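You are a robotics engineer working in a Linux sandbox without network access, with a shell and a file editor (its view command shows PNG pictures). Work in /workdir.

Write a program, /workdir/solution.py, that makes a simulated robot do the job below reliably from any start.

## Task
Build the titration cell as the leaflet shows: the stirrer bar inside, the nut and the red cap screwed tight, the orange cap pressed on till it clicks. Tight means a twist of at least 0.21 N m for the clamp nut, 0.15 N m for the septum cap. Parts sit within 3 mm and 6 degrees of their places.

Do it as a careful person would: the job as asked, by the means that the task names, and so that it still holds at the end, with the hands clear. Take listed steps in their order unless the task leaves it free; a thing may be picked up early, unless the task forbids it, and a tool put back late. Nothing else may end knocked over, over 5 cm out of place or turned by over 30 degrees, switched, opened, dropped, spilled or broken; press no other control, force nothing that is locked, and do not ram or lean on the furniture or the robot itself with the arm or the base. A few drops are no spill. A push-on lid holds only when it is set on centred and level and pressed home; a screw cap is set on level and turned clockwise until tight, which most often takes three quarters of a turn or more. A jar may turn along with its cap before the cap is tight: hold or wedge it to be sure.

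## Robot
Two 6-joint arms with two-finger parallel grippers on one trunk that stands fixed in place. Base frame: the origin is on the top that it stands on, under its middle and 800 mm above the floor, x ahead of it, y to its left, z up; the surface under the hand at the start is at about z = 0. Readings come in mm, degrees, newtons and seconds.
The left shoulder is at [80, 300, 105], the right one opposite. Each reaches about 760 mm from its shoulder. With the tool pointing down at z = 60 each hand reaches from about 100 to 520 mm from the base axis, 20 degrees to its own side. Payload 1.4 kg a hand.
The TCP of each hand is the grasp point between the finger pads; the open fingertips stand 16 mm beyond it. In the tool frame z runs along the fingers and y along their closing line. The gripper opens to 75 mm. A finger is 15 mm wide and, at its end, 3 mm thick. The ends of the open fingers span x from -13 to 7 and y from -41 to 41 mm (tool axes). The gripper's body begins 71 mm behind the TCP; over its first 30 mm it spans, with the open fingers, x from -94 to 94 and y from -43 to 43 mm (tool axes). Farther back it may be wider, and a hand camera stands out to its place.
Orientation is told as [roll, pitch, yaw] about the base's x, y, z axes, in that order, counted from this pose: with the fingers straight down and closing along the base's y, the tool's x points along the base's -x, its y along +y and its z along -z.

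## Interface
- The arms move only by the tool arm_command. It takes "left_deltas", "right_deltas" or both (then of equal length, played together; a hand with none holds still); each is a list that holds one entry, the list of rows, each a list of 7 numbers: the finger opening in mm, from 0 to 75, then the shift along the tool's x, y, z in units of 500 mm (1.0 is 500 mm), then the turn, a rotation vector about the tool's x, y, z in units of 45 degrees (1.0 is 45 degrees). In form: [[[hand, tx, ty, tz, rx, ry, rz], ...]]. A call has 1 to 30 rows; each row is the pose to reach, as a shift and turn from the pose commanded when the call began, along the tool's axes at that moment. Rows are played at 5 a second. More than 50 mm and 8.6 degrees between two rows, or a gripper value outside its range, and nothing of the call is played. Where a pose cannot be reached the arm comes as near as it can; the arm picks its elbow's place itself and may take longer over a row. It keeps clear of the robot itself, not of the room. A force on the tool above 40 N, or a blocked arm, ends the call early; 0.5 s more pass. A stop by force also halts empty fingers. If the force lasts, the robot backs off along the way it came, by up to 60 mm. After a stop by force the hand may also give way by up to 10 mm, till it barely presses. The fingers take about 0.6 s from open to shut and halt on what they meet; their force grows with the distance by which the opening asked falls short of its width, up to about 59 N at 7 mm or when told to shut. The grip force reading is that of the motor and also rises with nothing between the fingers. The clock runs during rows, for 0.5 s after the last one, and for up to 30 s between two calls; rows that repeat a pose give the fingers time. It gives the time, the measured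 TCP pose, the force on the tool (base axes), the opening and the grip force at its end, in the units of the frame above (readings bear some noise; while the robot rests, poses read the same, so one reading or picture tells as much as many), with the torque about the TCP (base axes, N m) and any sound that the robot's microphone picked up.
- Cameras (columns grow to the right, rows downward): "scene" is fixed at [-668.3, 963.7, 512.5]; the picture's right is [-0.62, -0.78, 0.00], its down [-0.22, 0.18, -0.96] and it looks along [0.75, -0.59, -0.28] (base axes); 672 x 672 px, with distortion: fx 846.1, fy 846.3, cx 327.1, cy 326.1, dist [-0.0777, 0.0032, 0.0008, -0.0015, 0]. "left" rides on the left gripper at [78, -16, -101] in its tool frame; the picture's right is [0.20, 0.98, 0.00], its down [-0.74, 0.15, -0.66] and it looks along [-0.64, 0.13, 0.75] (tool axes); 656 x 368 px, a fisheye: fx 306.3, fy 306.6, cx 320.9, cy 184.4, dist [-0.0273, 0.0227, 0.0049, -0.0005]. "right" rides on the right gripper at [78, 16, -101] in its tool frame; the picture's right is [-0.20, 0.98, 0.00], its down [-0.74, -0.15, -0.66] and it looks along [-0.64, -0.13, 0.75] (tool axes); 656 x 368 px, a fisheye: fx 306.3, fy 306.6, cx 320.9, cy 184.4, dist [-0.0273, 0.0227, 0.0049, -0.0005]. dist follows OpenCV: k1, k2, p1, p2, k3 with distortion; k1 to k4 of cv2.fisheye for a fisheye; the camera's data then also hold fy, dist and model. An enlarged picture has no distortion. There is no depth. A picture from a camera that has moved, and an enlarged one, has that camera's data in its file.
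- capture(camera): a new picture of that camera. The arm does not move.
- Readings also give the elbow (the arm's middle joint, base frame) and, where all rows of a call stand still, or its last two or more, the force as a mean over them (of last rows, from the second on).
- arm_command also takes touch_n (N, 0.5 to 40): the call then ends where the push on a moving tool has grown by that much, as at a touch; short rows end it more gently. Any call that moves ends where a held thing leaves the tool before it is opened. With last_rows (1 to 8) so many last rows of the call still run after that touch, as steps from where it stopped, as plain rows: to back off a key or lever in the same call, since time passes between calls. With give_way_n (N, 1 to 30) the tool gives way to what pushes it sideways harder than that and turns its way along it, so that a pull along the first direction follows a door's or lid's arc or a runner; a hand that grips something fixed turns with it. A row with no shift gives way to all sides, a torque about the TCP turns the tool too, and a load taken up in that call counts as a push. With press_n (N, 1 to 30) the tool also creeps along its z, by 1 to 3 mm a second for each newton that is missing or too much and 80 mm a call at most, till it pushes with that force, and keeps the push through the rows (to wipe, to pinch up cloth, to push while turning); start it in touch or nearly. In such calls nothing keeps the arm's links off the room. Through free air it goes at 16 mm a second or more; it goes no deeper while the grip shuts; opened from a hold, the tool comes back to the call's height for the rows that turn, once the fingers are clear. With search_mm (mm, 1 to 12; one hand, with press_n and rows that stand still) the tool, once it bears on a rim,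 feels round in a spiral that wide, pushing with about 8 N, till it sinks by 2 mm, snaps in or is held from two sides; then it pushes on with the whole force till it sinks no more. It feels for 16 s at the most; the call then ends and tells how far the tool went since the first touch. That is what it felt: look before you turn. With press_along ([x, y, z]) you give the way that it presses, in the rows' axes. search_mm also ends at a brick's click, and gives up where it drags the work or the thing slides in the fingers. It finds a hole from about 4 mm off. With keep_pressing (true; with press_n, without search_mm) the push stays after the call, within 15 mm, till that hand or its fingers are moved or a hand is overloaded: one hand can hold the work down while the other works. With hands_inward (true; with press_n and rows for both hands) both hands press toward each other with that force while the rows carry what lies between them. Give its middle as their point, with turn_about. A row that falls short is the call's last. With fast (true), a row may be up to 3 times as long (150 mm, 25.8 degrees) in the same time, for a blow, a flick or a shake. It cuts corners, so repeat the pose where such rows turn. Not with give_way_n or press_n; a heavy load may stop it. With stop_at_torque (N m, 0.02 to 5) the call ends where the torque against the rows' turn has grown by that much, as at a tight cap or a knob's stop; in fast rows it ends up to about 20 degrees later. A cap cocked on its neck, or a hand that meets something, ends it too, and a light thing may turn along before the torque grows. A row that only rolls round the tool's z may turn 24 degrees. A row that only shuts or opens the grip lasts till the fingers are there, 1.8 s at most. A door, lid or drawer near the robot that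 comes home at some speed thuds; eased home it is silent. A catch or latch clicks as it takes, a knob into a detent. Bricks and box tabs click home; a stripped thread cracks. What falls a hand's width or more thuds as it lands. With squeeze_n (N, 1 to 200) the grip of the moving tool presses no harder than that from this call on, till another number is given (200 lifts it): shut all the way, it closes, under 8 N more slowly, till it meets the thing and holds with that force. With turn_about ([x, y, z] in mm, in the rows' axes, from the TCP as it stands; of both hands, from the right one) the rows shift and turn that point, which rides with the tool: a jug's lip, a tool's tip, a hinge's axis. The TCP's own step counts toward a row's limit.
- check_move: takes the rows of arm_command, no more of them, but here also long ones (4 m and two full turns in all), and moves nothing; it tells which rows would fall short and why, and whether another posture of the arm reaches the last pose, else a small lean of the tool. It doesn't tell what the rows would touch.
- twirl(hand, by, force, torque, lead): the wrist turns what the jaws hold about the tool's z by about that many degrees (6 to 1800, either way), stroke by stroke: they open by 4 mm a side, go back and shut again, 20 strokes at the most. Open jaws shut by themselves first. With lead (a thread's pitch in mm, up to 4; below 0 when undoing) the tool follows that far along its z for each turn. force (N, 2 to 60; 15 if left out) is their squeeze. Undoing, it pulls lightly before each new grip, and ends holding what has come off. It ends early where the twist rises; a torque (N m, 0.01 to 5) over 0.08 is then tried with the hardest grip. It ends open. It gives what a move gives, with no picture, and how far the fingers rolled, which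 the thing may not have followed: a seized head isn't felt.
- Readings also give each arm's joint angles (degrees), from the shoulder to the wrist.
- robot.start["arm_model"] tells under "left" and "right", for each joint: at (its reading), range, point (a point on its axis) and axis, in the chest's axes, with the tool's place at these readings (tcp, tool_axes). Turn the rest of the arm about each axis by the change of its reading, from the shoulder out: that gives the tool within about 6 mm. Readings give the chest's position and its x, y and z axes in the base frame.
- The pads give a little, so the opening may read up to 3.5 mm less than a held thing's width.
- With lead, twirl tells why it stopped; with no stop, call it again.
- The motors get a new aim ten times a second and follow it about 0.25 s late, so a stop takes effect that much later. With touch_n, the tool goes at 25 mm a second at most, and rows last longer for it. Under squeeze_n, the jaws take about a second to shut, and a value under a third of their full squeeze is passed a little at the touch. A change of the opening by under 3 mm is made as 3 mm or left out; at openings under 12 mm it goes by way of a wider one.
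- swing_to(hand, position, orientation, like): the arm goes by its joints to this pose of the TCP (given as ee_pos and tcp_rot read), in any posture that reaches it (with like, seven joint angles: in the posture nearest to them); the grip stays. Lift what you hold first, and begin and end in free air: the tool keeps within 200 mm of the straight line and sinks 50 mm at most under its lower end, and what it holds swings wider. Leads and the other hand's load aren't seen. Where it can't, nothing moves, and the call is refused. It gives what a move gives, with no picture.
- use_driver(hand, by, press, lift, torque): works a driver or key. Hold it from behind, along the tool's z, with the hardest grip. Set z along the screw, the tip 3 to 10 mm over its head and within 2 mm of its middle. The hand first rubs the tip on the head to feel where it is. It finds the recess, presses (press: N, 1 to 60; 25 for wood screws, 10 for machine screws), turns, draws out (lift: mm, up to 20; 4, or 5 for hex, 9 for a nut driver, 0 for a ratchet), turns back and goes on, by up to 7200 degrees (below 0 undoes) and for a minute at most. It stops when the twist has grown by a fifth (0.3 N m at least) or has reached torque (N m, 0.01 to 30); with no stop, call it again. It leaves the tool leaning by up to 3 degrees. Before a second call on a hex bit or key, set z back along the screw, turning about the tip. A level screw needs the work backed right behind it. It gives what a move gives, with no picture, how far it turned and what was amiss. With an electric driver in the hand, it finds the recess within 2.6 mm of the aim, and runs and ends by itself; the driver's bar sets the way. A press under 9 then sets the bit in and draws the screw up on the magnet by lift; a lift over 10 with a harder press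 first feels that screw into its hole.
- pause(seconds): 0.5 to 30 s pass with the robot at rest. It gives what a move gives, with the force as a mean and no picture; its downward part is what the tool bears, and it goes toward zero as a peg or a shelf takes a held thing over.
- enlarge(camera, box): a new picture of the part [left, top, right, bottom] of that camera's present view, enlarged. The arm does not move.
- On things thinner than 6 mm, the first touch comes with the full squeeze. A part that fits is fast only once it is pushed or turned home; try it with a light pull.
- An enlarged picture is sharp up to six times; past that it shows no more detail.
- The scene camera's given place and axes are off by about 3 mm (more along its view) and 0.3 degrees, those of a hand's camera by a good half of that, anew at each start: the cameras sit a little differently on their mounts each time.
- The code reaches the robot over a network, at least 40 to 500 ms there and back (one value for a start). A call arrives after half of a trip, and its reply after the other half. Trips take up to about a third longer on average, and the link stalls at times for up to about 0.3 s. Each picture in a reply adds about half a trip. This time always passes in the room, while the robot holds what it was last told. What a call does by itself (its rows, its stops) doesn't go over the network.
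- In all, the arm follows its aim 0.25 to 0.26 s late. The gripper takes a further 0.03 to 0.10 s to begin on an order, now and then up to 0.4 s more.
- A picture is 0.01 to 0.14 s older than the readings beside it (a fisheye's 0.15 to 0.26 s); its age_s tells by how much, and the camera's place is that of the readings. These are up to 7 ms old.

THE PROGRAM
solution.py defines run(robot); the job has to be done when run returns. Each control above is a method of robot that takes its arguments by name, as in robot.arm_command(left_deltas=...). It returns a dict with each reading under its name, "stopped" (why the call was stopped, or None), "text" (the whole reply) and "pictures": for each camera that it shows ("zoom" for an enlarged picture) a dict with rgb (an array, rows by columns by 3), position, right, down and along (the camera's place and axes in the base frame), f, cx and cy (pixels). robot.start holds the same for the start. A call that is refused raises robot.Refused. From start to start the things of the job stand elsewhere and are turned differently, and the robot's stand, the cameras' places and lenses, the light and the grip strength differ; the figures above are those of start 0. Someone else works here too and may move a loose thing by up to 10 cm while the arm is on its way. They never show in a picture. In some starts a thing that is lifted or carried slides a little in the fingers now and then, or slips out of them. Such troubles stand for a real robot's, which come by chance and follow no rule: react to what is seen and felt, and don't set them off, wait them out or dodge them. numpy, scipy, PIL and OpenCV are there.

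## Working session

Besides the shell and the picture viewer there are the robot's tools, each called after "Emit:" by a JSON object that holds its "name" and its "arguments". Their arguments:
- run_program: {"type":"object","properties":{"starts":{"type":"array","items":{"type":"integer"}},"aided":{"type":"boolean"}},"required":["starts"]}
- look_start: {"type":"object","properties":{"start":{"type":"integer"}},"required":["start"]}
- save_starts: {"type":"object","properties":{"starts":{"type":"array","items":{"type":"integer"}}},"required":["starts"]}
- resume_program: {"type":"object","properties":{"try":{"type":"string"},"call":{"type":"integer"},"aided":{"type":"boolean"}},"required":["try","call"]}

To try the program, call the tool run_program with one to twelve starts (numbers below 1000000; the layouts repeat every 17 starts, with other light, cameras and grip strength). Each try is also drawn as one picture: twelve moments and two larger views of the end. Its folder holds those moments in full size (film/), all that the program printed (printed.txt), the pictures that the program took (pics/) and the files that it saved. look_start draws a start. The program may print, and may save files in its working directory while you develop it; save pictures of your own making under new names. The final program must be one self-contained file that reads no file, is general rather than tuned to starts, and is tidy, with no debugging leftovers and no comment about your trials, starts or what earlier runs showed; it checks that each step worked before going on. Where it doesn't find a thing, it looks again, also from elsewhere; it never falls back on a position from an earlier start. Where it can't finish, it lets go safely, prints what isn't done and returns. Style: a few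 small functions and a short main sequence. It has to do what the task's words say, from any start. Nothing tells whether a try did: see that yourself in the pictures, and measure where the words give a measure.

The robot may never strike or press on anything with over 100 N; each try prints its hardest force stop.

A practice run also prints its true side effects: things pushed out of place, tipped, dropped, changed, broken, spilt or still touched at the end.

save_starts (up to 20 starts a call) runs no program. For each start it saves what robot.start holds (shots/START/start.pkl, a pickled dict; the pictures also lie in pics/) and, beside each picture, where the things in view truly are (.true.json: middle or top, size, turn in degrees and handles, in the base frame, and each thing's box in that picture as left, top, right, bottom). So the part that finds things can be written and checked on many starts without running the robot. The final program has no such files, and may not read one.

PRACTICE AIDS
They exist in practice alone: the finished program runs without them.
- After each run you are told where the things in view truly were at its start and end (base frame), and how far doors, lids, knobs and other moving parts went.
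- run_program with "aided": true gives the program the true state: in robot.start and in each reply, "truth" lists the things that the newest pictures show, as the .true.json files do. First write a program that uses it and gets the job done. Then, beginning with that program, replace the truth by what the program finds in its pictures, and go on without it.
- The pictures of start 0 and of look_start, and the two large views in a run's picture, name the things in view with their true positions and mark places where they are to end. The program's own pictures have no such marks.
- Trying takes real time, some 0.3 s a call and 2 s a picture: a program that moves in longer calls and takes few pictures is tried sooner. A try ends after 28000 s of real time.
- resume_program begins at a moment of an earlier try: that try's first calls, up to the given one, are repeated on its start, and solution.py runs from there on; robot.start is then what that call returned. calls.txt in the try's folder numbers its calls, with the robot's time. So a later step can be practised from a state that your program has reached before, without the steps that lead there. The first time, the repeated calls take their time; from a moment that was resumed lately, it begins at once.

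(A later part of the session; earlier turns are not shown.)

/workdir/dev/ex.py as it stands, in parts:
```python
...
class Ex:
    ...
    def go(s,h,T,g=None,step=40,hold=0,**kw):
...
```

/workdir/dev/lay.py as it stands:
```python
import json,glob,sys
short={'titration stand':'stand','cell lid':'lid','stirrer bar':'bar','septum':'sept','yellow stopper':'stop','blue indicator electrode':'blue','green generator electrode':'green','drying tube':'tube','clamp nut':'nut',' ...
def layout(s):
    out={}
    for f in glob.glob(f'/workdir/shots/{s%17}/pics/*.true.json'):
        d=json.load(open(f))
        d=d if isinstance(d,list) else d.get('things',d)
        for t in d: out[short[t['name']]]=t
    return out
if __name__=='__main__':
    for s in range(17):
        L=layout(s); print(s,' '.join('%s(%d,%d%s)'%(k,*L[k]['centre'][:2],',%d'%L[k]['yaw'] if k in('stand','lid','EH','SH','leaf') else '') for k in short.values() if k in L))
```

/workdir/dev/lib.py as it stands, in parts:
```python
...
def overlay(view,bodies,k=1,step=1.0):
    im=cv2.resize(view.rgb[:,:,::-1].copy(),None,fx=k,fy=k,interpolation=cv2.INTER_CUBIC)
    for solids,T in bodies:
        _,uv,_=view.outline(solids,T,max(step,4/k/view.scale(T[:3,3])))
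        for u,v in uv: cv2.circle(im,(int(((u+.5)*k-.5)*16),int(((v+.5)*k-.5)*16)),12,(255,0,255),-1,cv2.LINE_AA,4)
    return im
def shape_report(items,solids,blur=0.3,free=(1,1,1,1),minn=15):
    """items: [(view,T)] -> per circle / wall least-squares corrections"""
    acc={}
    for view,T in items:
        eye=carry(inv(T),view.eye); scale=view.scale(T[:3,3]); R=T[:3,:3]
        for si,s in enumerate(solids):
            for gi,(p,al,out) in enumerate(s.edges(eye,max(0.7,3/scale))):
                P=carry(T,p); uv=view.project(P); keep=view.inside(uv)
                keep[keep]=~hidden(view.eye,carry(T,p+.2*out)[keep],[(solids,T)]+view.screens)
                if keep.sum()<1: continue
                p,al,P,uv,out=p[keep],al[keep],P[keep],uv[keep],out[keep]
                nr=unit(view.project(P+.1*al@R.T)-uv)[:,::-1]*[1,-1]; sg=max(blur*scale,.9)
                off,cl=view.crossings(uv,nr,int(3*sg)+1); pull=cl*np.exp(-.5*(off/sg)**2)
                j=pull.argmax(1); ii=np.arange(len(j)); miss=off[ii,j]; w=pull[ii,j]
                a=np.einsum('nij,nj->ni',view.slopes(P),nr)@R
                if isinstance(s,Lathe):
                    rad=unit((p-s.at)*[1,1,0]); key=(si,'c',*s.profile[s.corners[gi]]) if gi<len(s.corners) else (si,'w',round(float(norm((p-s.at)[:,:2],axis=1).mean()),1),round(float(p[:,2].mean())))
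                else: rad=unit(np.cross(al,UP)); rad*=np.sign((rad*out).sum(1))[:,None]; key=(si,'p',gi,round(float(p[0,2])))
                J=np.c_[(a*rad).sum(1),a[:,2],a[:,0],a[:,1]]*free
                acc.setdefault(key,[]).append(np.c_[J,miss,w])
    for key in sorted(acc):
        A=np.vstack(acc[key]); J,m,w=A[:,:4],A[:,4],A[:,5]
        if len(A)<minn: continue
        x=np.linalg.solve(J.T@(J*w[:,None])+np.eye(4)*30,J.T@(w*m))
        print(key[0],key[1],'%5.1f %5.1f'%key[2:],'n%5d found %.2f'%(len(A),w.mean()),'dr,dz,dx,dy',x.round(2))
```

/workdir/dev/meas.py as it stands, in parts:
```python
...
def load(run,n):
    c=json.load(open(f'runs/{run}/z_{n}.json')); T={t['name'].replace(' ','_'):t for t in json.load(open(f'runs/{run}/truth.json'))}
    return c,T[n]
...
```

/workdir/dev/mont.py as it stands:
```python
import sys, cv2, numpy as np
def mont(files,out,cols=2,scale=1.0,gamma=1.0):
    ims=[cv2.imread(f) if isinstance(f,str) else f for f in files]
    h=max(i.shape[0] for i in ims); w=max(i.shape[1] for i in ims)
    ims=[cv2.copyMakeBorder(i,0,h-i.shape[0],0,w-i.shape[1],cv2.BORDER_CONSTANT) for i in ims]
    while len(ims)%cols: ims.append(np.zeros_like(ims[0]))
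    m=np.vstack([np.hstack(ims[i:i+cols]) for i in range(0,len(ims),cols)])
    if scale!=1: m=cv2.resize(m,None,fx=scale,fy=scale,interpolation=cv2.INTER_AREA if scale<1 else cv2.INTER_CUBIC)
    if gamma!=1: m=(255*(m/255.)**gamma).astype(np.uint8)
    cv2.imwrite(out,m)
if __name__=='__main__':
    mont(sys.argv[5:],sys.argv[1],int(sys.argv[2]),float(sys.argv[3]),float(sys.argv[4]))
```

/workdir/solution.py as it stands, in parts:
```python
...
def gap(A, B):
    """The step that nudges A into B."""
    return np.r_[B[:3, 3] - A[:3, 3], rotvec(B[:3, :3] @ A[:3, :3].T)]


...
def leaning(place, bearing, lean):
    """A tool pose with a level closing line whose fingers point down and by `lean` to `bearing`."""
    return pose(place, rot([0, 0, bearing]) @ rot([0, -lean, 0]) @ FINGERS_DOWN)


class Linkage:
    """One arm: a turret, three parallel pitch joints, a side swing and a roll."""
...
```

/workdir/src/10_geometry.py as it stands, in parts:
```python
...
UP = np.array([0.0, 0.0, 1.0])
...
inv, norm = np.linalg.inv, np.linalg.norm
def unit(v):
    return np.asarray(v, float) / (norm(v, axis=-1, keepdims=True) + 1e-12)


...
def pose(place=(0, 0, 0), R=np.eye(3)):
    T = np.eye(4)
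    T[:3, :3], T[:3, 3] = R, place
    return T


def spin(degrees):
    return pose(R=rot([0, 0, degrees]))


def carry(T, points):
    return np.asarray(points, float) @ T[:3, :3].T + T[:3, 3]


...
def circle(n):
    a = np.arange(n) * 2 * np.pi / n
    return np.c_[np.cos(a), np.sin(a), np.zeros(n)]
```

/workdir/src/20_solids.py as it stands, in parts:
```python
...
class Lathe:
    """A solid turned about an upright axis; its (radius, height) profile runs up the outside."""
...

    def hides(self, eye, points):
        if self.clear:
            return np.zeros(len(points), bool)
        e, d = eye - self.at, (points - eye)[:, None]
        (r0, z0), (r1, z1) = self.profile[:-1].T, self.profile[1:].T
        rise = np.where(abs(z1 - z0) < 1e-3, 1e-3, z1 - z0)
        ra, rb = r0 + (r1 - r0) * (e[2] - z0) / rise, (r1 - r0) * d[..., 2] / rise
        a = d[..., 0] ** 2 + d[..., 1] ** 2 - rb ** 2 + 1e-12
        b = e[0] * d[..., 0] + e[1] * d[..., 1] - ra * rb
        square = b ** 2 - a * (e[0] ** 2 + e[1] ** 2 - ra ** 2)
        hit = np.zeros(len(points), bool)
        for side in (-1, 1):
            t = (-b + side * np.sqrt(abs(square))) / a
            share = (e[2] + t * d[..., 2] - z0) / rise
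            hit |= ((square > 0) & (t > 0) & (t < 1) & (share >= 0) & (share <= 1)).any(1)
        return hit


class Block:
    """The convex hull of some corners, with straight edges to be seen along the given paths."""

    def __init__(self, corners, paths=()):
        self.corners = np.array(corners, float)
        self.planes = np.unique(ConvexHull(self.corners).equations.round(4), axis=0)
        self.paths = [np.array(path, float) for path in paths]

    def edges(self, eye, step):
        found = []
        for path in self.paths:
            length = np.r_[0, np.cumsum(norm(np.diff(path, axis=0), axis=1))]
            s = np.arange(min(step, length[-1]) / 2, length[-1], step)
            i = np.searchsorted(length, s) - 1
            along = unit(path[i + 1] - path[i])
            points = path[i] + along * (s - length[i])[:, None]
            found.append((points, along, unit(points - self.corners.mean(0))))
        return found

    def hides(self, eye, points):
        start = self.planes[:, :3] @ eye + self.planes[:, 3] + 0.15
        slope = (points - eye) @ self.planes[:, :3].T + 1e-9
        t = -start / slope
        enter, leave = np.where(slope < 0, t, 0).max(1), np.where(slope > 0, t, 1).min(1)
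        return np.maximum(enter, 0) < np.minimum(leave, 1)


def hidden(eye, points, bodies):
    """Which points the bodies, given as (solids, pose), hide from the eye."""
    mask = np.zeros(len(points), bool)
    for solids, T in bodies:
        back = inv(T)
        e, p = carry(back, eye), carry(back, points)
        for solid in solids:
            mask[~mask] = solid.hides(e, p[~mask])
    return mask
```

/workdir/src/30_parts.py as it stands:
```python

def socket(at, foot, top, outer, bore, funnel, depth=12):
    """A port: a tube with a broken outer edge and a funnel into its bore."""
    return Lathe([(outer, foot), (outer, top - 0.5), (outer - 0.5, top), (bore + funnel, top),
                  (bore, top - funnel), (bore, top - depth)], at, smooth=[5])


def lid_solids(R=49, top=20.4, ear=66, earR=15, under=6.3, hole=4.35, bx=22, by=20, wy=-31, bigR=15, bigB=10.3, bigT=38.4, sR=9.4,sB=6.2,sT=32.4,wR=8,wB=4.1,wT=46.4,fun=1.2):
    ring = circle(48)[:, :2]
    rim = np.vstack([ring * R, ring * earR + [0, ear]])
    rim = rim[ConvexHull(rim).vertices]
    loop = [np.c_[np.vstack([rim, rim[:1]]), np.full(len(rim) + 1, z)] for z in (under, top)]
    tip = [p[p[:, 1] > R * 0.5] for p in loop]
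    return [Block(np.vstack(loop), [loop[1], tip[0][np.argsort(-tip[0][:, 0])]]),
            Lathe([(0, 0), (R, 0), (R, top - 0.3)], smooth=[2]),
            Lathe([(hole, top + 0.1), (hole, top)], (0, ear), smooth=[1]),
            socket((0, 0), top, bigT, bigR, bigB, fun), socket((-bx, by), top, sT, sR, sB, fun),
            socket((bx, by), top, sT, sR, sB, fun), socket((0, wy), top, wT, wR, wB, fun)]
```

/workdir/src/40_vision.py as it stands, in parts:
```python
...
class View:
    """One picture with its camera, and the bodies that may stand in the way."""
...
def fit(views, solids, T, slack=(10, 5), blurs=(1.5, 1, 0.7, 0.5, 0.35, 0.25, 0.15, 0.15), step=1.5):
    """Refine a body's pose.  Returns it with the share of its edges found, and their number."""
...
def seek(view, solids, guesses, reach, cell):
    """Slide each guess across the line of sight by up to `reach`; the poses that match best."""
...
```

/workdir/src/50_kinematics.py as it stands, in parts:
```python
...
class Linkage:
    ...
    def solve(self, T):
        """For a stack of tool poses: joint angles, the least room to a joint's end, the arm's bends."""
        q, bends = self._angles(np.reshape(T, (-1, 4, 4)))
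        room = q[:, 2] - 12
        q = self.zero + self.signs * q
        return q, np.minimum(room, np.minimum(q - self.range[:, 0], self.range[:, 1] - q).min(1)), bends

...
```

```bash
cd /workdir && cat runs/008_start6/log.txt
```

```text
above 2.5 cmd [370. 330.  40.] [371.9, 331.5, 44.5] [0.5, -20.5, 0.0] F [-0.3, -1.0, 1.3] [0.0, 0.0, 0.06] None
touch 5.7 cmd [370. 330.   0.] [369.2, 330.7, 14.8] [0.5, -20.2, -0.1] F [-0.6, 0.7, 1.6] [0.03, 0.03, 0.04] stopped in row 13 (left hand): the force on the tool changed by as much as was asked; the commanded pose now lies on the row's line, as far along as the tool got
clock: 5.7
left_ee_pos: [369.2, 330.7, 14.8]
left_tcp_rot: [0.5, -20.2, -0.1]
left_wrist_force: [-0.6, 0.7, 1.6]
left_torque: [0.03, 0.03, 0.04]
left_opening: 0.0
left_finger_force: 44.3
left_joint angles: [-5.7, 5.1, 0.0, 125.1, 29.6, 88.5, -5.4]
left_elbow: [103.0, 304.0, 368.0]
right_ee_pos: [187.2, -628.7, 118.3]
right_tcp_rot: [-0.6, 0.4, -0.3]
right_wrist_force: [0.2, -0.3, -0.5]
right_torque: [-0.03, -0.04, -0.03]
right_opening: 75.0
right_finger_force: 0.0
right_joint angles: [-62.2, 21.7, 0.0, 80.3, 77.7, 90.7, -61.9]
right_elbow: [115.0, -403.9, 350.1]
left joints allow a turn about the tool's z of: [120.0, -130.0]
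chest position: [-0.2, -0.2, 105.0]
chest axes: [[1.0, 0.0, 0.0], [0.0, 1.0, 0.0], [0.0, 0.0, 1.0]]
stopped in row 13 (left hand): the force on the tool changed by as much as was asked; the commanded pose now lies on the row's line, as far along as the tool got
still 6.9 cmd [370. 330.   0.] [369.2, 330.7, 14.8] [0.5, -20.2, -0.1] F [-0.6, -0.4, 0.9] [0.05, 0.01, -0.02] None
push 8.1 cmd [370. 330.  -2.] [369.3, 330.3, 14.7] [0.5, -20.2, -0.1] F [-1.0, -0.5, 1.6] [0.03, 0.01, -0.01] None
push 9.2 cmd [370. 330.  -4.] [369.3, 330.4, 14.7] [0.5, -20.2, -0.1] F [-0.7, 0.7, 2.6] [0.0, 0.03, 0.0] None
push 10.4 cmd [370. 330.  -6.] [369.3, 330.4, 14.6] [0.5, -20.1, -0.1] F [-1.7, 0.1, 4.2] [0.02, 0.0, 0.06] None
push 11.6 cmd [370. 330.  -8.] [369.3, 330.5, 14.5] [0.5, -20.1, -0.1] F [-1.2, -0.1, 6.9] [0.03, 0.07, -0.01] None
push 12.8 cmd [370. 330. -10.] [369.3, 330.5, 14.4] [0.5, -20.1, -0.1] F [-3.2, 0.0, 8.9] [0.03, 0.01, 0.0] None
back 13.9 cmd [370. 330.  -7.] [369.3, 330.6, 14.5] [0.5, -20.1, -0.1] F [-3.2, 1.0, 6.9] [0.04, 0.01, 0.02] None
back 15.1 cmd [370. 330.  -4.] [369.3, 330.5, 14.6] [0.5, -20.1, -0.1] F [-2.6, -0.4, 4.2] [0.03, 0.02, 0.0] None
back 16.3 cmd [370. 330.  -1.] [369.3, 330.4, 14.7] [0.5, -20.1, -0.1] F [-1.8, 0.0, 3.5] [0.06, -0.02, 0.02] None
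back 17.4 cmd [370. 330.   2.] [369.3, 330.4, 14.8] [0.5, -20.1, -0.1] F [-1.1, -0.2, -0.1] [0.03, 0.0, -0.01] None
back 18.6 cmd [370. 330.   5.] [368.4, 330.5, 15.6] [0.4, -19.8, -0.1] F [-1.3, 0.5, -0.8] [0.04, 0.0, -0.01] None
back 19.8 cmd [370. 330.   8.] [367.0, 330.3, 16.2] [0.4, -19.4, 0.0] F [0.0, 0.0, -0.5] [0.02, -0.04, 0.02] None
press5 23.5 cmd [370. 330.   8.] [371.8, 330.8, 14.2] [0.5, -20.6, -0.1] F [0.3, 0.0, 6.6] [0.01, 0.08, -0.01] None
["left joints allow a turn about the tool's z of: [120.0, -130.0]"]
 after 24.9 cmd [370. 330.   8.] [371.7, 330.8, 14.2] [0.5, -20.6, -0.1] F [-0.6, -0.4, 6.3] [-0.01, 0.06, -0.07] None
press20 28.7 cmd [370. 330.   8.] [371.8, 330.7, 13.4] [0.6, -21.3, -0.2] F [-5.8, -0.1, 20.7] [-0.03, 0.1, -0.02] None
["left joints allow a turn about the tool's z of: [120.0, -130.0]"]
 after 30.0 cmd [370. 330.   8.] [371.8, 330.7, 13.4] [0.6, -21.3, -0.2] F [-7.1, -0.4, 19.8] [-0.03, 0.13, -0.03] None
press30 33.9 cmd [370. 330.   8.] [370.5, 330.7, 10.1] [0.6, -21.4, -0.1] F [-11.6, -0.6, 30.5] [-0.01, 0.11, 0.01] None
["left joints allow a turn about the tool's z of: [120.0, -130.0]"]
 after 35.3 cmd [370. 330.   8.] [370.5, 330.7, 10.1] [0.6, -21.4, -0.1] F [-10.7, -0.7, 31.0] [0.01, 0.07, 0.0] None
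up10 36.4 cmd [370. 330.  18.] [370.9, 330.9, 12.1] [0.6, -21.7, -0.1] F [-8.9, -1.7, 23.3] [0.04, 0.01, 0.01] None
up10 37.6 cmd [370. 330.  28.] [371.6, 330.9, 13.7] [0.6, -21.8, -0.1] F [-6.4, -1.3, 14.8] [0.04, 0.0, -0.01] None
search 54.4 cmd [370. 330.  28.] [371.5, 330.5, 14.0] [1.4, -22.3, 0.4] F [-1.4, -0.1, 8.5] [0.04, 0.05, -0.01] None
["left joints allow a turn about the tool's z of: [120.0, -130.0]", 'the left tool went since the first touch: [0.0, -0.3, 0.0]']
 after 55.7 cmd [370. 330.  28.] [371.5, 330.5, 14.0] [1.4, -22.3, 0.4] F [-1.6, 0.7, 9.4] [0.02, 0.05, -0.05] None
up20 56.9 cmd [370. 330.  48.] [362.1, 327.7, 16.9] [0.3, -19.6, 0.1] F [-1.3, 0.5, -1.1] [0.03, 0.01, 0.04] None
down40 60.3 cmd [370. 330.   8.] [364.7, 326.7, 10.6] [0.4, -21.2, -0.1] F [-8.6, 0.4, 26.6] [0.0, 0.1, 0.01] None
["left joints allow a turn about the tool's z of: [120.0, -130.0]"]
 after 61.6 cmd [370. 330.   8.] [364.7, 326.7, 10.6] [0.4, -21.2, -0.1] F [-7.9, -0.3, 26.1] [-0.03, 0.1, 0.01] None
up40 62.8 cmd [370. 330.  48.] [357.2, 326.3, 15.4] [0.2, -19.3, 0.0] F [-1.4, -0.3, -2.0] [0.0, 0.05, 0.01] None
{'stopped': None, 'text': 'every row is in reach', 'every row is in reach': '', 'truth': [{'name': 'titration stand', 'centre': [353.0, -87.0, 67.0], 'size': [140.0, 156.0, 134.0], 'yaw': -166.0, 'tilt': 0, 'foot_top_z': [0.0, 134.0]}, {'name': 'cell lid', 'centre': [339.0, 112.0, 24.0], 'size': [98.0, 130.0, 47.0], 'yaw': -162.0, 'tilt': 0, 'foot_top_z': [0.0, 47.0]}, {'name': 'stirrer bar', 'centre': [187.0, -424.0, 15.0], 'size': [8.0, 8.0, 30.0], 'yaw': -121.0, 'tilt': 0, 'foot_top_z': [0.0, 30.0]}, {'name': 'septum', 'centre': [170.0, -372.0, 8.0], 'size': [15.0, 15.0, 16.0], 'yaw': 27.0, 'tilt': 0, 'foot_top_z': [0.0, 16.0]}, {'name': 'yellow stopper', 'centre':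 [290.0, -260.0, 16.0], 'size': [18.0, 18.0, 32.0], 'yaw': 104.0, 'tilt': 0, 'foot_top_z': [0.0, 32.0]}, {'name': 'blue indicator electrode', 'centre': [478.0, -353.0, 65.0], 'size': [17.0, 17.0, 118.0], 'yaw': -96.0, 'tilt': 0, 'foot_top_z': [6.0, 124.0]}, {'name': 'green generator electrode', 'centre': [311.0, -493.0, 49.0], 'size': [26.0, 26.0, 98.0], 'yaw': 23.0, 'tilt': 0, 'foot_top_z': [0.0, 98.0]}, {'name': 'drying tube', 'centre': [472.0, -409.0, 69.0], 'size': [19.0, 19.0, 63.0], 'yaw': -96.0, 'tilt': 0, 'foot_top_z': [37.0, 100.0]}, {'name': 'clamp nut', 'centre': [192.0, -93.0, 9.0], 'size': [28.0, 28.0, 17.0], 'yaw': -179.0, 'tilt': 0, 'foot_top_z': [0.0, 17.0]}, {'name': 'septum cap', 'centre': [437.0, 162.0, 11.0], 'size': [25.0, 25.0, 21.0], 'yaw': -22.0, 'tilt': 0, 'foot_top_z': [0.0, 21.0]}, {'name': 'drying tube cap', 'centre': [195.0, 69.0, 8.0], 'size': [25.0, 25.0, 16.0], 'yaw': -97.0, 'tilt': 0, 'foot_top_z': [0.0, 16.0]}, {'name': 'stopper holder', 'centre': [260.0, -390.0, 11.0], 'size': [137.0, 44.0, 21.0], 'yaw': -90.0, 'tilt': 0, 'foot_top_z': [0.0, 21.0]}, {'name': 'leaflet', 'centre': [581.0, 155.0, 133.0], 'size': [420.0, 193.0, 265.0], 'yaw': -89.0, 'tilt': 0, 'foot_top_z': [0.0, 265.0]}, {'name': 'electrode holder', 'centre': [478.0, -353.0, 25.0], 'size': [157.0, 44.0, 50.0], 'yaw': -96.0, 'tilt': 0, 'foot_top_z': [0.0, 50.0]}], 'pictures': {}}
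```

```bash
cd /workdir
python3 - <<'E'
import pickle
s=pickle.load(open('/workdir/shots/6/start.pkl','rb'))
print(s['arm_model']['left']['range'],s['arm_model']['left']['at'])
exec(open('/workdir/dev/lib.py').read())
K=Linkage(s,'left'); print(K.base,K.shoulder,K.lengths,K.crank,K.signs,K.zero)
for k in range(17):
    s=pickle.load(open(f'/workdir/shots/{k}/start.pkl','rb')); print(k,s['left_ee_pos'],s['right_ee_pos'],np.round(Linkage(s,'left').base),end=' | ' if k%2==0 else '\n')
E
cat > dev/main5.py <<'E'
def run(robot):
    import sys; sys.stdout=open('log.txt','w')
    e=Ex(robot); h='left'; K=e.K[h]; out=[]
    e.go(h,leaning([330,300,180],0,20),g=40)
    T0=e.T[h]
    def rows(Ts,g):
        R=T0[:3,:3]; return [[[g,*(gap(T0,T)[:3]@R/500),*(gap(T0,T)[3:]@R/45)] for T in Ts]]
    for z in(15,60,150):
      for b in(0,45,90,-60,-105):
        for lean in(-25,-10,0,15,30,45):
            Ts=[leaning([60+r,300,z],b,lean) for r in range(300,20,-10)]
            if lean<0: Ts=Ts[4:]
            r=robot.check_move(left_deltas=rows(Ts,40)); out.append((z,b,lean,Ts,r['text']))
            print(z,b,lean,r['text'][:600])
    pickle.dump(out,open('chk.pkl','wb'))
    sys.stdout.flush()
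E
cat src/*.py dev/ex.py dev/main5.py > solution.py
```

```text
[[-148.0, 173.0], [-88.0, 118.0], [0.0, 0.0], [2.0, 175.0], [-88.0, 88.0], [2.0, 178.0], [-118.0, 118.0]] [0.43, 25.28, 0.0, 76.11, 79.87, 89.61, 0.55]
[ 59.8 299.8  64.1] [ 79.8 299.6 105. ] [264.06 252.22  73.95] [ -43.93    0.04 -166.38] [-1.  1.  1.  1.  1.  1.] [  0.     0.01  13.74 -13.75  90.     0.01]
0 [396.9, 295.6, 114.9] [397.3, -296.1, 120.3] [ 60. 300.  64.] | 1 [398.1, 296.1, 118.7] [394.7, -295.8, 124.4] [ 60. 300.  64.]
2 [396.0, 295.9, 115.2] [396.6, -296.2, 120.9] [ 60. 300.  64.] | 3 [398.2, 296.0, 113.8] [397.0, -295.8, 121.0] [ 60. 300.  64.]
4 [396.8, 296.1, 114.8] [397.0, -296.0, 120.6] [ 60. 300.  64.] | 5 [397.5, 295.3, 128.7] [402.5, -301.4, 133.3] [ 60. 300.  64.]
6 [395.5, 296.0, 114.9] [187.5, -628.6, 118.3] [ 60. 300.  64.] | 7 [396.0, 296.3, 114.7] [398.0, -296.2, 120.2] [ 60. 300.  64.]
8 [394.8, 295.8, 115.9] [397.4, -296.1, 120.8] [ 60. 300.  64.] | 9 [397.1, 295.8, 114.7] [396.4, -295.8, 120.6] [ 60. 300.  64.]
10 [397.1, 295.4, 116.2] [396.5, -295.8, 121.5] [ 60. 300.  64.] | 11 [396.5, 296.1, 116.4] [189.7, -523.8, 120.7] [ 60. 300.  64.]
12 [394.1, 295.7, 115.5] [397.5, -296.0, 120.6] [ 60. 300.  64.] | 13 [398.6, 295.7, 108.3] [158.9, -540.1, 124.2] [ 60. 300.  64.]
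14 [396.8, 296.0, 118.4] [396.6, -296.1, 123.9] [ 60. 300.  64.] | 15 [397.1, 295.9, 115.9] [398.3, -295.4, 123.2] [ 60. 300.  64.]
16 [396.2, 295.9, 124.4] [399.8, -296.3, 127.0] [ 60. 300.  64.] | 
```

Emit:
{"name": "run_program", "arguments": {"starts": [6], "aided": true}}

```text
start 6: the program ran to its end; ended at 7 s after 91 calls; force stops 0; side effects: none; picture: runs/009_start6/film.png
truly, at the start (base frame, mm): titration stand middle [353.0, -87.0, 67.0], turned -166.0 degrees; cell lid middle [339.0, 112.0, 24.0], turned -162.0 degrees; stirrer bar middle [187.0, -424.0, 15.0], turned -121.0 degrees; septum middle [170.0, -372.0, 8.0], turned 27.0 degrees; yellow stopper middle [290.0, -260.0, 16.0], turned 104.0 degrees; blue indicator electrode middle [478.0, -353.0, 65.0], turned -96.0 degrees; green generator electrode middle [311.0, -493.0, 49.0], turned 23.0 degrees; drying tube middle [472.0, -409.0, 69.0], turned -96.0 degrees; clamp nut middle [192.0, -93.0, 9.0], turned -179.0 degrees; septum cap middle [437.0, 162.0, 11.0], turned -22.0 degrees; drying tube cap middle [195.0, 69.0, 8.0], turned -97.0 degrees; leaflet middle [581.0, 155.0, 133.0], turned -89.0 degrees; stopper holder middle [260.0, -390.0, 11.0], turned -90.0 degrees; electrode holder middle [478.0, -353.0, 25.0], turned -96.0 degrees
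truly, at the end (base frame, mm): titration stand middle [353.0, -87.0, 67.0], turned -166.0 degrees; cell lid middle [339.0, 112.0, 24.0], turned -162.0 degrees; stirrer bar middle [187.0, -424.0, 15.0], turned -121.0 degrees; septum middle [170.0, -372.0, 8.0], turned 27.0 degrees; yellow stopper middle [290.0, -260.0, 16.0], turned 104.0 degrees; blue indicator electrode middle [478.0, -353.0, 65.0], turned -96.0 degrees; green generator electrode middle [311.0, -493.0, 49.0], turned 23.0 degrees; drying tube middle [472.0, -409.0, 69.0], turned -96.0 degrees; clamp nut middle [192.0, -93.0, 9.0], turned -179.0 degrees; septum cap middle [437.0, 162.0, 11.0], turned -22.0 degrees; drying tube cap middle [195.0, 69.0, 8.0], turned -97.0 degrees; stopper holder middle [260.0, -390.0, 11.0], turned -90.0 degrees; leaflet middle [581.0, 155.0, 133.0], turned -89.0 degrees; electrode holder middle [478.0, -353.0, 25.0], turned -96.0 degrees
```

```bash
cd /workdir && head -c 1500 runs/009_start6/log.txt; echo; python3 - <<'E'
import re,collections
c=collections.Counter()
for l in open('/workdir/runs/009_start6/log.txt'):
    for m in re.findall(r'\(([^()]*)\)',l): c[re.sub(r'[\d.]+','N',m)]+=1
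print(c)
E
```

```text
15 0 -25 left hand would fall short: row 16, 17, 18, 19, 20, 21, 22, 23, 24 (row 16: the arm would meet the robot's body; short by 4.0 mm and 0.0 degrees; no clear posture reaches the last pose from here)
15 0 -10 left hand would fall short: row 13, 14, 15, 16, 17, 18, 19, 20, 21, 22, 23, 24 (row 13: the arm would meet the robot's body; short by 5.0 mm and 0.0 degrees; no clear posture reaches the last pose from here)
15 0 0 left hand would fall short: row 15, 16, 17, 18, 19, 20, 21, 22, 23, 24, 25, 26, 27, 28 (row 15: the arm would meet the robot's body; short by 6.0 mm and 0.0 degrees; no clear posture reaches the last pose from here)
15 0 15 left hand would fall short: row 12, 13, 14, 15, 16, 17, 18, 19, 20, 21, 22, 23, 24, 25, 26, 27, 28 (row 12: the arm would meet the robot's body; short by 5.0 mm and 0.0 degrees; no clear posture reaches the last pose from here)
15 0 30 left hand would fall short: row 12, 13, 14, 15, 16, 17, 18, 19, 20, 21, 22, 23, 24, 25, 26, 27, 28 (row 12: the arm would meet the robot's body; short by 12.0 mm and 0.0 degrees; no clear posture reaches the last pose from here)
15 0 45 left hand would fall short: row 13, 14, 15, 16, 17, 18, 19, 20, 21, 22, 23, 24, 25, 26, 27, 28 (row 13: the arm would meet the robot's body; short by 14.0 mm and 0.0 degrees; no clear posture reaches the last pose from here)
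15 45 -25 left hand would fall short: row 22, 23, 24 (row 22: the arm would meet the robot's body; short by 13.0 mm and 0.0 degrees; no clear posture
Counter({"row N: the arm would meet the robot's body; short by N mm and N degrees; no clear posture reaches the last pose from here": 56, 'N is at the shoulder': 34})
```

```bash
cd /workdir && cat > dev/t10.py <<'E'
exec(open('/workdir/dev/lib.py').read())
import re
s=pickle.load(open('/workdir/shots/6/start.pkl','rb')); K=Linkage(s,'left')
for z,b,lean,Ts,text in pickle.load(open('runs/009_start6/chk.pkl','rb')):
    m=re.search(r'row (\d+): (.*?);',text)
    if not m: print(z,b,lean,'ok'); continue
    i=int(m.group(1))-1; T=Ts[i]; q,room,bends=K.solve(T)
    cam=carry(T,[88,-18,-112])
    if z==60 and 'body' not in text: continue
    print(z,b,lean,'r',int(T[0,3]-60),m.group(2)[-22:],'room %d'%room[0],'cam r,z',int(norm(cam[:2]-K.base[:2])),int(cam[2]),'wrist',int(norm(bends[0,3,:2]-K.base[:2])),int(bends[0,3,2]))
E
python3 dev/t10.py
```

```text
15 0 -25 r 110  meet the robot's body room 24 cam r,z 79 153 wrist 220 147
15 0 -10 r 140  meet the robot's body room 31 cam r,z 75 140 wrist 212 171
15 0 0 r 160  meet the robot's body room 36 cam r,z 74 127 wrist 204 181
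15 0 15 r 190  meet the robot's body room 30 cam r,z 78 100 wrist 189 187
15 0 30 r 190  meet the robot's body room 18 cam r,z 60 67 wrist 145 181
15 0 45 r 180  meet the robot's body room 6 cam r,z 42 31 wrist 93 163
15 45 -25 r 50  meet the robot's body room 24 cam r,z 53 153 wrist 149 147
15 45 -10 r 70  meet the robot's body room 23 cam r,z 69 140 wrist 131 171
15 45 0 r 90  meet the robot's body room 22 cam r,z 85 127 wrist 125 181
15 45 15 r 100  meet the robot's body room 19 cam r,z 98 100 wrist 99 187
15 45 30 r 120  meet the robot's body room 16 cam r,z 113 67 wrist 93 181
15 45 45 r 120  meet the robot's body room 14 cam r,z 117 31 wrist 84 163
15 90 -25 r 90  meet the robot's body room 23 cam r,z 112 153 wrist 142 147
15 90 -10 r 100  meet the robot's body room 21 cam r,z 135 140 wrist 123 171
15 90 0 r 100  meet the robot's body room 20 cam r,z 147 127 wrist 109 181
15 90 15 r 110  meet the robot's body room 22 cam r,z 171 100 wrist 110 187
15 90 30 r 100  meet the robot's body room 0 cam r,z 177 67 wrist 109 181
15 90 45 r 220 (1 is at the shoulder) room -1 cam r,z 276 31 wrist 236 163
15 -60 -25 r 100  meet the robot's body room 26 cam r,z 71 153 wrist 182 147
15 -60 -10 r 90  meet the robot's body room 24 cam r,z 64 140 wrist 140 171
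15 -60 0 r 100  meet the robot's body room 23 cam r,z 78 127 wrist 127 181
15 -60 15 r 100  meet the robot's body room 19 cam r,z 94 100 wrist 99 187
15 -60 30 r 110  meet the robot's body room 18 cam r,z 109 67 wrist 96 181
15 -60 45 r 110  meet the robot's body room 2 cam r,z 116 31 wrist 100 163
15 -105 -25 r 110  meet the robot's body room 20 cam r,z 107 153 wrist 134 147
15 -105 -10 r 110  meet the robot's body room 20 cam r,z 130 140 wrist 114 171
15 -105 0 r 110  meet the robot's body room 20 cam r,z 146 126 wrist 107 181
15 -105 15 r 110  meet the robot's body room 12 cam r,z 167 100 wrist 110 187
15 -105 30 r 210 (1 is at the shoulder) room -1 cam r,z 262 67 wrist 226 181
15 -105 45 r 300 (1 is at the shoulder) room -10 cam r,z 349 31 wrist 333 163
60 0 -25 r 90  meet the robot's body room 12 cam r,z 60 198 wrist 200 192
60 0 -10 r 110  meet the robot's body room 18 cam r,z 46 185 wrist 182 216
60 0 0 r 140  meet the robot's body room 24 cam r,z 55 172 wrist 184 226
60 0 15 r 170  meet the robot's body room 35 cam r,z 58 145 wrist 169 232
60 0 30 r 200  meet the robot's body room 29 cam r,z 70 112 wrist 155 226
60 0 45 r 210  meet the robot's body room 18 cam r,z 71 76 wrist 123 208
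60 45 -25 r 70  meet the robot's body room 12 cam r,z 69 198 wrist 167 192
60 45 -10 r 80  meet the robot's body room 14 cam r,z 75 185 wrist 140 216
60 45 0 r 90  meet the robot's body room 17 cam r,z 85 172 wrist 125 226
60 45 15 r 100  meet the robot's body room 19 cam r,z 98 145 wrist 99 232
60 45 30 r 120  meet the robot's body room 22 cam r,z 113 112 wrist 93 226
60 45 45 r 120  meet the robot's body room 13 cam r,z 117 76 wrist 84 208
60 90 -25 r 100  meet the robot's body room 14 cam r,z 122 198 wrist 149 192
60 90 -10 r 100  meet the robot's body room 15 cam r,z 135 185 wrist 123 216
60 90 0 r 100  meet the robot's body room 14 cam r,z 147 172 wrist 109 226
60 90 15 r 100  meet the robot's body room 11 cam r,z 164 145 wrist 100 232
60 90 30 r 100  meet the robot's body room 0 cam r,z 177 112 wrist 109 226
60 -60 -25 r 80  meet the robot's body room 12 cam r,z 52 198 wrist 165 192
60 -60 -10 r 90  meet the robot's body room 15 cam r,z 64 185 wrist 140 216
60 -60 0 r 100  meet the robot's body room 17 cam r,z 78 172 wrist 127 226
60 -60 15 r 110  meet the robot's body room 19 cam r,z 97 145 wrist 109 232
60 -60 30 r 120  meet the robot's body room 17 cam r,z 112 112 wrist 105 226
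60 -60 45 r 120  meet the robot's body room 8 cam r,z 118 76 wrist 107 208
60 -105 -25 r 100  meet the robot's body room 13 cam r,z 98 198 wrist 128 192
60 -105 -10 r 110  meet the robot's body room 15 cam r,z 130 185 wrist 114 216
60 -105 0 r 110  meet the robot's body room 14 cam r,z 146 172 wrist 107 226
60 -105 15 r 100  meet the robot's body room 8 cam r,z 160 145 wrist 100 232
150 0 -25 r 260 (1 is at the shoulder) room -16 cam r,z 228 288 wrist 370 282
150 0 -10 r 260 (1 is at the shoulder) room -2 cam r,z 193 275 wrist 332 306
150 0 0 r 90 (1 is at the shoulder) room -1 cam r,z 17 262 wrist 134 316
150 0 15 r 60 (1 is at the shoulder) room -1 cam r,z 56 235 wrist 59 322
150 0 30 r 50  meet the robot's body room 0 cam r,z 83 202 wrist 5 316
150 0 45 r 170  meet the robot's body room 31 cam r,z 33 166 wrist 83 298
150 45 -25 r 260 (1 is at the shoulder) room -10 cam r,z 252 288 wrist 346 282
150 45 -10 r 150 (1 is at the shoulder) room 0 cam r,z 130 275 wrist 207 306
150 45 0 r 100 (1 is at the shoulder) room -1 cam r,z 90 262 wrist 134 316
150 45 15 r 80 (1 is at the shoulder) room -1 cam r,z 93 235 wrist 79 322
150 45 30 r 100 (1 is at the shoulder) room 0 cam r,z 107 202 wrist 75 316
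150 45 45 r 120 (1 is at the shoulder) room -5 cam r,z 117 166 wrist 84 298
150 90 -25 r 160 (1 is at the shoulder) room -1 cam r,z 181 288 wrist 194 282
150 90 -10 r 140 (1 is at the shoulder) room 0 cam r,z 171 275 wrist 157 306
150 90 0 r 130 (1 is at the shoulder) room 0 cam r,z 172 262 wrist 137 316
150 90 15 r 150 (1 is at the shoulder) room 0 cam r,z 203 235 wrist 150 322
150 90 30 r 210 (1 is at the shoulder) room 0 cam r,z 263 202 wrist 214 316
150 90 45 r 300 (1 is at the shoulder) room -5 cam r,z 348 166 wrist 312 298
150 -60 -25 r 260 (1 is at the shoulder) room -6 cam r,z 229 288 wrist 329 282
150 -60 -10 r 140 (1 is at the shoulder) room 0 cam r,z 103 275 wrist 186 306
150 -60 0 r 110 (1 is at the shoulder) room 0 cam r,z 84 262 wrist 137 316
150 -60 15 r 100 (1 is at the shoulder) room 0 cam r,z 94 235 wrist 99 322
150 -60 30 r 120 (1 is at the shoulder) room -1 cam r,z 112 202 wrist 105 316
150 -60 45 r 150 (1 is at the shoulder) room -2 cam r,z 130 166 wrist 130 298
150 -105 -25 r 150 (1 is at the shoulder) room 0 cam r,z 145 288 wrist 161 282
150 -105 -10 r 140 (1 is at the shoulder) room 0 cam r,z 156 275 wrist 140 306
150 -105 0 r 140 (1 is at the shoulder) room -1 cam r,z 171 262 wrist 135 316
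150 -105 15 r 190 (1 is at the shoulder) room 0 cam r,z 232 235 wrist 190 322
150 -105 30 r 300 (1 is at the shoulder) room -6 cam r,z 343 202 wrist 314 316
150 -105 45 r 300 (1 is at the shoulder) room -17 cam r,z 349 166 wrist 333 298
```

```bash
cd /workdir
python3 - <<'E'
exec(open('/workdir/dev/lib.py').read())
d=pickle.load(open('runs/005_start12/log.pkl','rb'))['log']
print([(i,x['cam'][0],x['tag'],x['zoom']) for i,x in enumerate(d) if i>52])
ims=[d[i]['pic']['rgb'][:,:,::-1] for i in range(55,79) if d[i]['zoom']]
print(len(ims))
mont(ims[:12:2],'/tmp/m.png',3,0.8)
E
```

```text
[(53, 'l', 'fingers', False), (54, 'l', 'fingers', False), (55, 'r', 'titration stand', False), (56, 'r', 'titration stand', True), (57, 'r', 'titration stand', False), (58, 'r', 'titration stand', True), (59, 'r', 'titration stand', False), (60, 'r', 'titration stand', True), (61, 'r', 'titration stand', False), (62, 'r', 'titration stand', True), (63, 'r', 'titration stand', False), (64, 'r', 'titration stand', True), (65, 'r', 'titration stand', False), (66, 'r', 'titration stand', True), (67, 'r', 'titration stand', False), (68, 'r', 'titration stand', True), (69, 'r', 'titration stand', False), (70, 'r', 'titration stand', True), (71, 'r', 'titration stand', False), (72, 'r', 'titration stand', True), (73, 'r', 'titration stand', False), (74, 'r', 'titration stand', True), (75, 'r', 'titration stand', False), (76, 'r', 'titration stand', True), (77, 'r', 'titration stand', False), (78, 'r', 'titration stand', True), (79, 'r', 'fingers', False), (80, 'r', 'fingers', False), (81, 'r', 'fingers', False)]
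12
```

View /tmp/m.png

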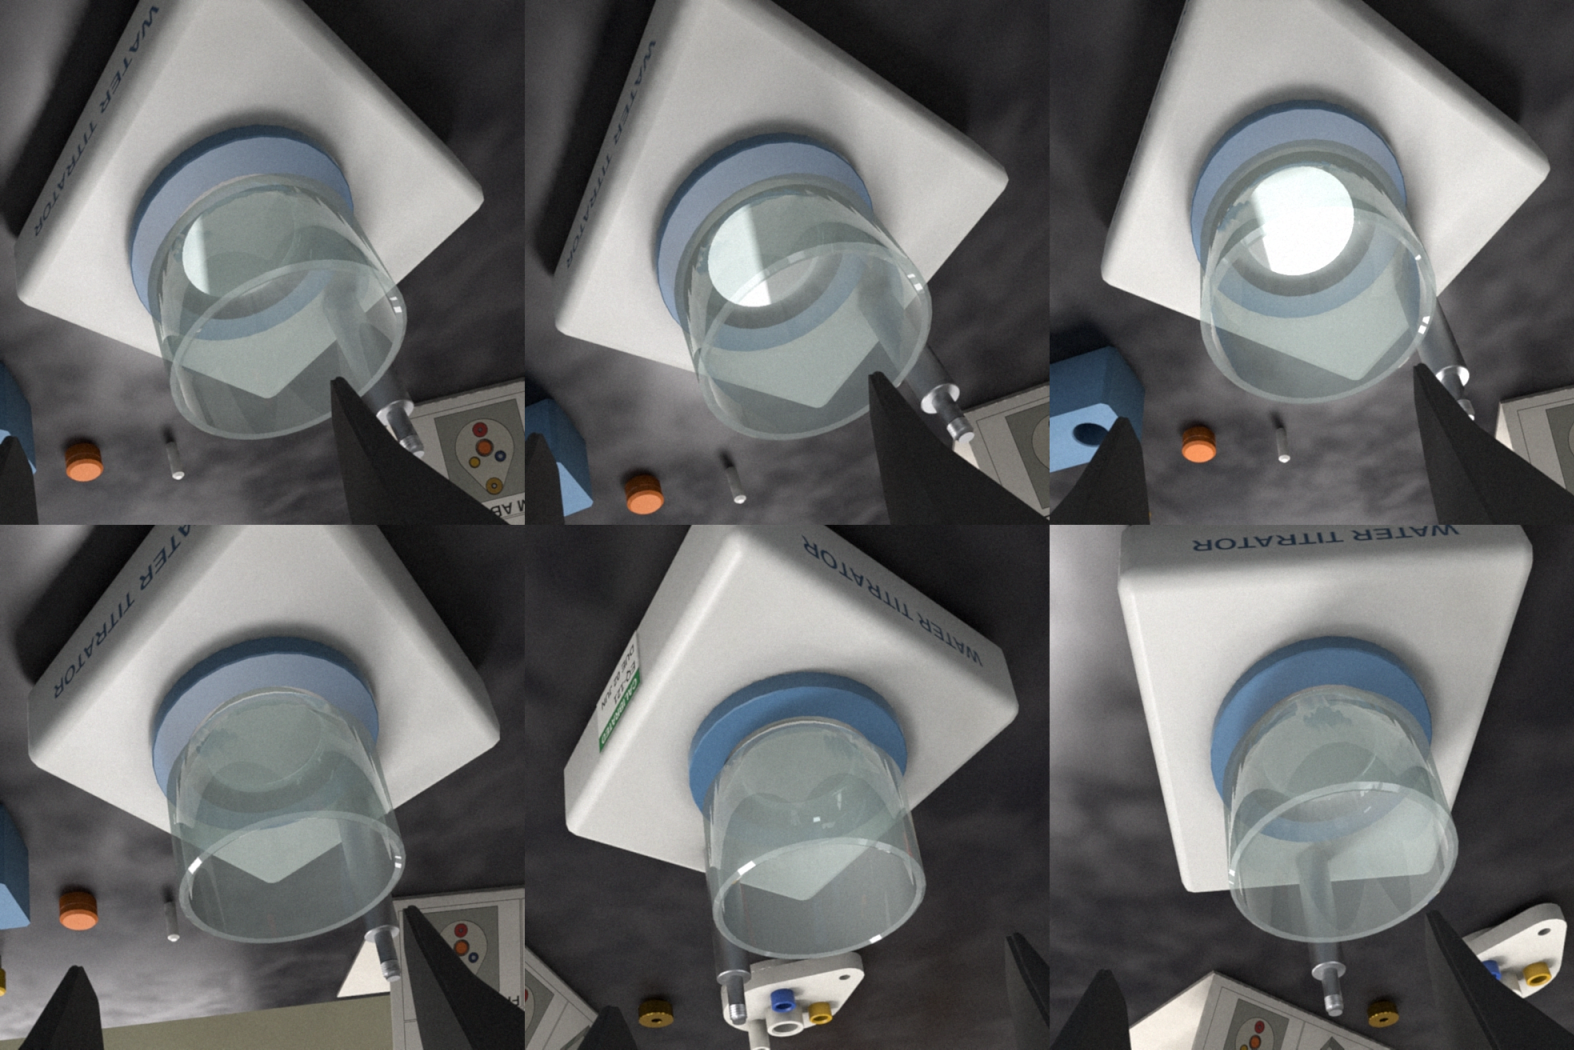

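```bash
cd /workdir && python3 - <<'E'
s=open('src/20_solids.py').read()
a=s.index('class Block:'); b=s.index('    def hides(self, eye, points):\n        start =')
s=s[:a]+'''class Block:
    """The convex hull of some corners."""

    def __init__(self, corners):
        hull = ConvexHull(corners)
        self.planes = np.unique(hull.equations.round(4), axis=0)
        self.facets = hull.points[hull.simplices]
        normals, seams = hull.equations[:, :3], []
        for i, k in np.argwhere(hull.neighbors > np.arange(len(normals))[:, None]):
            a, b = np.delete(self.facets[i], k, axis=0)
            n, m, count = normals[i], normals[hull.neighbors[i, k]], int(norm(b - a) + 0.5)
            if n @ m < 0.9999:
                seams += [(a + (b - a) * (j + 0.5) / count, unit(b - a), n, m) for j in range(count)]
        self.seams = np.array(seams).swapaxes(0, 1)

    def edges(self, eye, step):
        points, along, n, m = self.seams[:, ::max(1, int(step))]
        facing = np.sign([((eye - points) * n).sum(1), ((eye - points) * m).sum(1)]).sum(0)
        seen = (facing == 0) | ((facing > 0) & ((n * m).sum(1) < 0.6))
        return [(points[seen], along[seen], unit(n + m)[seen])]

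    def skin(self, step):
        found = []
        for a, b, c in self.facets:
            n = int(max(norm(b - a), norm(c - b), norm(a - c)) / step) + 1
            i, j = np.triu_indices(n + 1)
            found.append(a + np.outer(j - i, b - a) / n + np.outer(i, c - a) / n)
        return np.vstack(found)

'''+s[b:]
s=s.replace('''    def hides(self, eye, points):
        if self.clear:''','''    def skin(self, step):
        rings = [ends for a, b in zip(self.profile, self.profile[1:])
                 for ends in np.linspace(a, b, int(norm(b - a) / step) + 2)]
        return np.vstack([circle(int(2 * np.pi * r / step) + 3) * r + UP * z for r, z in rings]) + self.at

    def hides(self, eye, points):
        if self.clear:''')
s=s.replace('''def hidden(eye''','''def box(low, high, rounding=0):
    corners = np.array(list(itertools.product(*zip(np.add(low, rounding), np.subtract(high, rounding)))))
    bulge = unit([d for d in itertools.product(range(3), repeat=3) if any(d)]) * rounding
    return Block(np.vstack([c + bulge * np.sign(c - corners.mean(0)) for c in corners]))


def skin(solids, step):
    """Points on the surface of some solids, about a step apart."""
    points = np.vstack([solid.skin(step) for solid in solids])
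    return points[np.unique(np.floor(points / (0.8 * step)), axis=0, return_index=True)[1]]


def hidden(eye''')
open('src/20_solids.py','w').write(s)
s=open('src/30_parts.py').read()
s=s[:s.index('def lid_solids')]+'''def lid_solids():
    ear = circle(32) * 15 + [0, 66, 0]
    plate = Block(np.vstack([circle(64) * 48.7 + UP * 6.3, circle(64) * 49 + UP * 20.4,
                             ear + UP * 6.3, ear + UP * 20.4]))
    return [plate, Lathe([(0, 0), (49, 0), (49, 15)], smooth=[2]),
            Lathe([(4.35, 20.5), (4.35, 20.4)], (0, 66), smooth=[1]),
            socket((0, 0), 20.4, 38.4, 15, 10.3), socket((0, -31), 20.4, 46.4, 8, 4.1),
            socket((-22, 20), 20.4, 32.4, 9.4, 6.2), socket((22, 20), 20.4, 32.4, 9.4, 6.2)]


def stand_solids(w=70, y0=-71, y1=85, top=42, rd=5, ringR=46, ringT=49, R=42, Ri=39, rim=112, waist=65, post=8, sh=112, stud=4, tip=134):
    return [box((-w, y0, 0), (w, y1, top), rd),
            Lathe([(ringR, top), (ringR, ringT), (0, ringT)]),
            Lathe([(R, waist), (R, rim), (Ri, rim)], clear=True, smooth=[0]),
            Lathe([(post, top), (post, sh), (stud, sh), (stud, tip - 1), (stud - 1, tip), (0, tip)], (0, 66))]
'''
s=s.replace("def socket(at, foot, top, outer, bore, funnel, depth=12):","def socket(at, foot, top, outer, bore, funnel=1.2, depth=12):")
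open('src/30_parts.py','w').write(s)
s=open('dev/lib.py').read()
s=s.replace("else: rad=unit(np.cross(al,UP)); rad*=np.sign((rad*out).sum(1))[:,None]; key=(si,'p',gi,round(float(p[0,2])))","else: continue")
open('dev/lib.py','w').write(s)
E
cat > dev/t11.py <<'E'
exec(open('/workdir/dev/lib.py').read())
from lay import layout
import time
def tp(t,off): return pose([*t['centre'][:2],0])@spin(t['yaw'])@pose([*off,0])
kw=eval('dict(%s)'%(sys.argv[1] if len(sys.argv)>1 else ''))
S=stand_solids(**kw); items=[]; ims=[]
import os
cache=pickle.load(open('/tmp/standT.pkl','rb')) if os.path.exists('/tmp/standT.pkl') else {}
for run in('005_start12','005_start29'):
    d=pickle.load(open(f'runs/{run}/log.pkl','rb'))['log']
    T0=tp(layout(12)['stand'],(0,-7))
    for i in range(55,79,2):
        vf,vz=View(d[i]['pic']),View(d[i+1]['pic'])
        if (run,i) in cache: T=cache[run,i]
        else:
            c=[fit([vf],S,T,slack=(20,6),blurs=(5,4,3,2,1.5,1),step=3) for T in seek(vf,S,[T0],40,2)]
            T=max(c,key=lambda c:c[1])[0]
        T,q,n=fit([vz,vf],S,T); cache[run,i]=T
        print(round(q,2),end=' ')
        if q>0.3: items.append((vz,T))
        if len(ims)<4 and i%4==3: ims.append(overlay(vz,[(S,T)],1,3))
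pickle.dump(cache,open('/tmp/standT.pkl','wb'))
print(); shape_report(items,S,blur=0.6); mont(ims,'/tmp/m.png',2)
E
python3 dev/t11.py
```

```text
0.54 0.49 0.54 0.51 0.56 0.59 0.59 0.54 0.53 0.54 0.65 0.63 0.6 0.52 0.58 0.55 0.59 0.62 0.62 0.57 0.58 0.57 0.71 0.69 
1 c  46.0  42.0 n 2903 found 0.52 dr,dz,dx,dy [-0.1  -0.54 -0.14 -0.2 ]
1 c  46.0  49.0 n 6585 found 0.70 dr,dz,dx,dy [-0.08  0.19  0.04 -0.3 ]
1 w  46.0  46.0 n  294 found 0.80 dr,dz,dx,dy [-0.02 -0.   -0.04 -0.23]
2 c  39.0 112.0 n 5579 found 0.74 dr,dz,dx,dy [-0.16 -0.12 -0.06 -0.06]
2 c  42.0 112.0 n 6010 found 0.82 dr,dz,dx,dy [ 0.07  0.05 -0.01  0.12]
2 w  42.0  88.0 n 1606 found 0.73 dr,dz,dx,dy [ 0.15 -0.   -0.05 -0.13]
2 w  42.0  89.0 n  516 found 0.68 dr,dz,dx,dy [ 0.12  0.    0.   -0.09]
3 c   3.0 134.0 n  417 found 0.57 dr,dz,dx,dy [-0.09 -0.19 -0.01  0.25]
3 c   4.0 112.0 n  323 found 0.71 dr,dz,dx,dy [-0.09 -0.13 -0.08  0.1 ]
3 c   4.0 133.0 n  447 found 0.50 dr,dz,dx,dy [-0.08 -0.11 -0.09  0.05]
3 c   8.0  42.0 n  639 found 0.31 dr,dz,dx,dy [ 0.15  0.09  0.18 -0.28]
3 c   8.0 112.0 n  943 found 0.66 dr,dz,dx,dy [-0.15 -0.24 -0.02 -0.03]
3 w   4.0 122.0 n  932 found 0.67 dr,dz,dx,dy [-0.09 -0.   -0.05  0.22]
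3 w   8.0  77.0 n 3172 found 0.65 dr,dz,dx,dy [ 0.04  0.   -0.01 -0.33]
```

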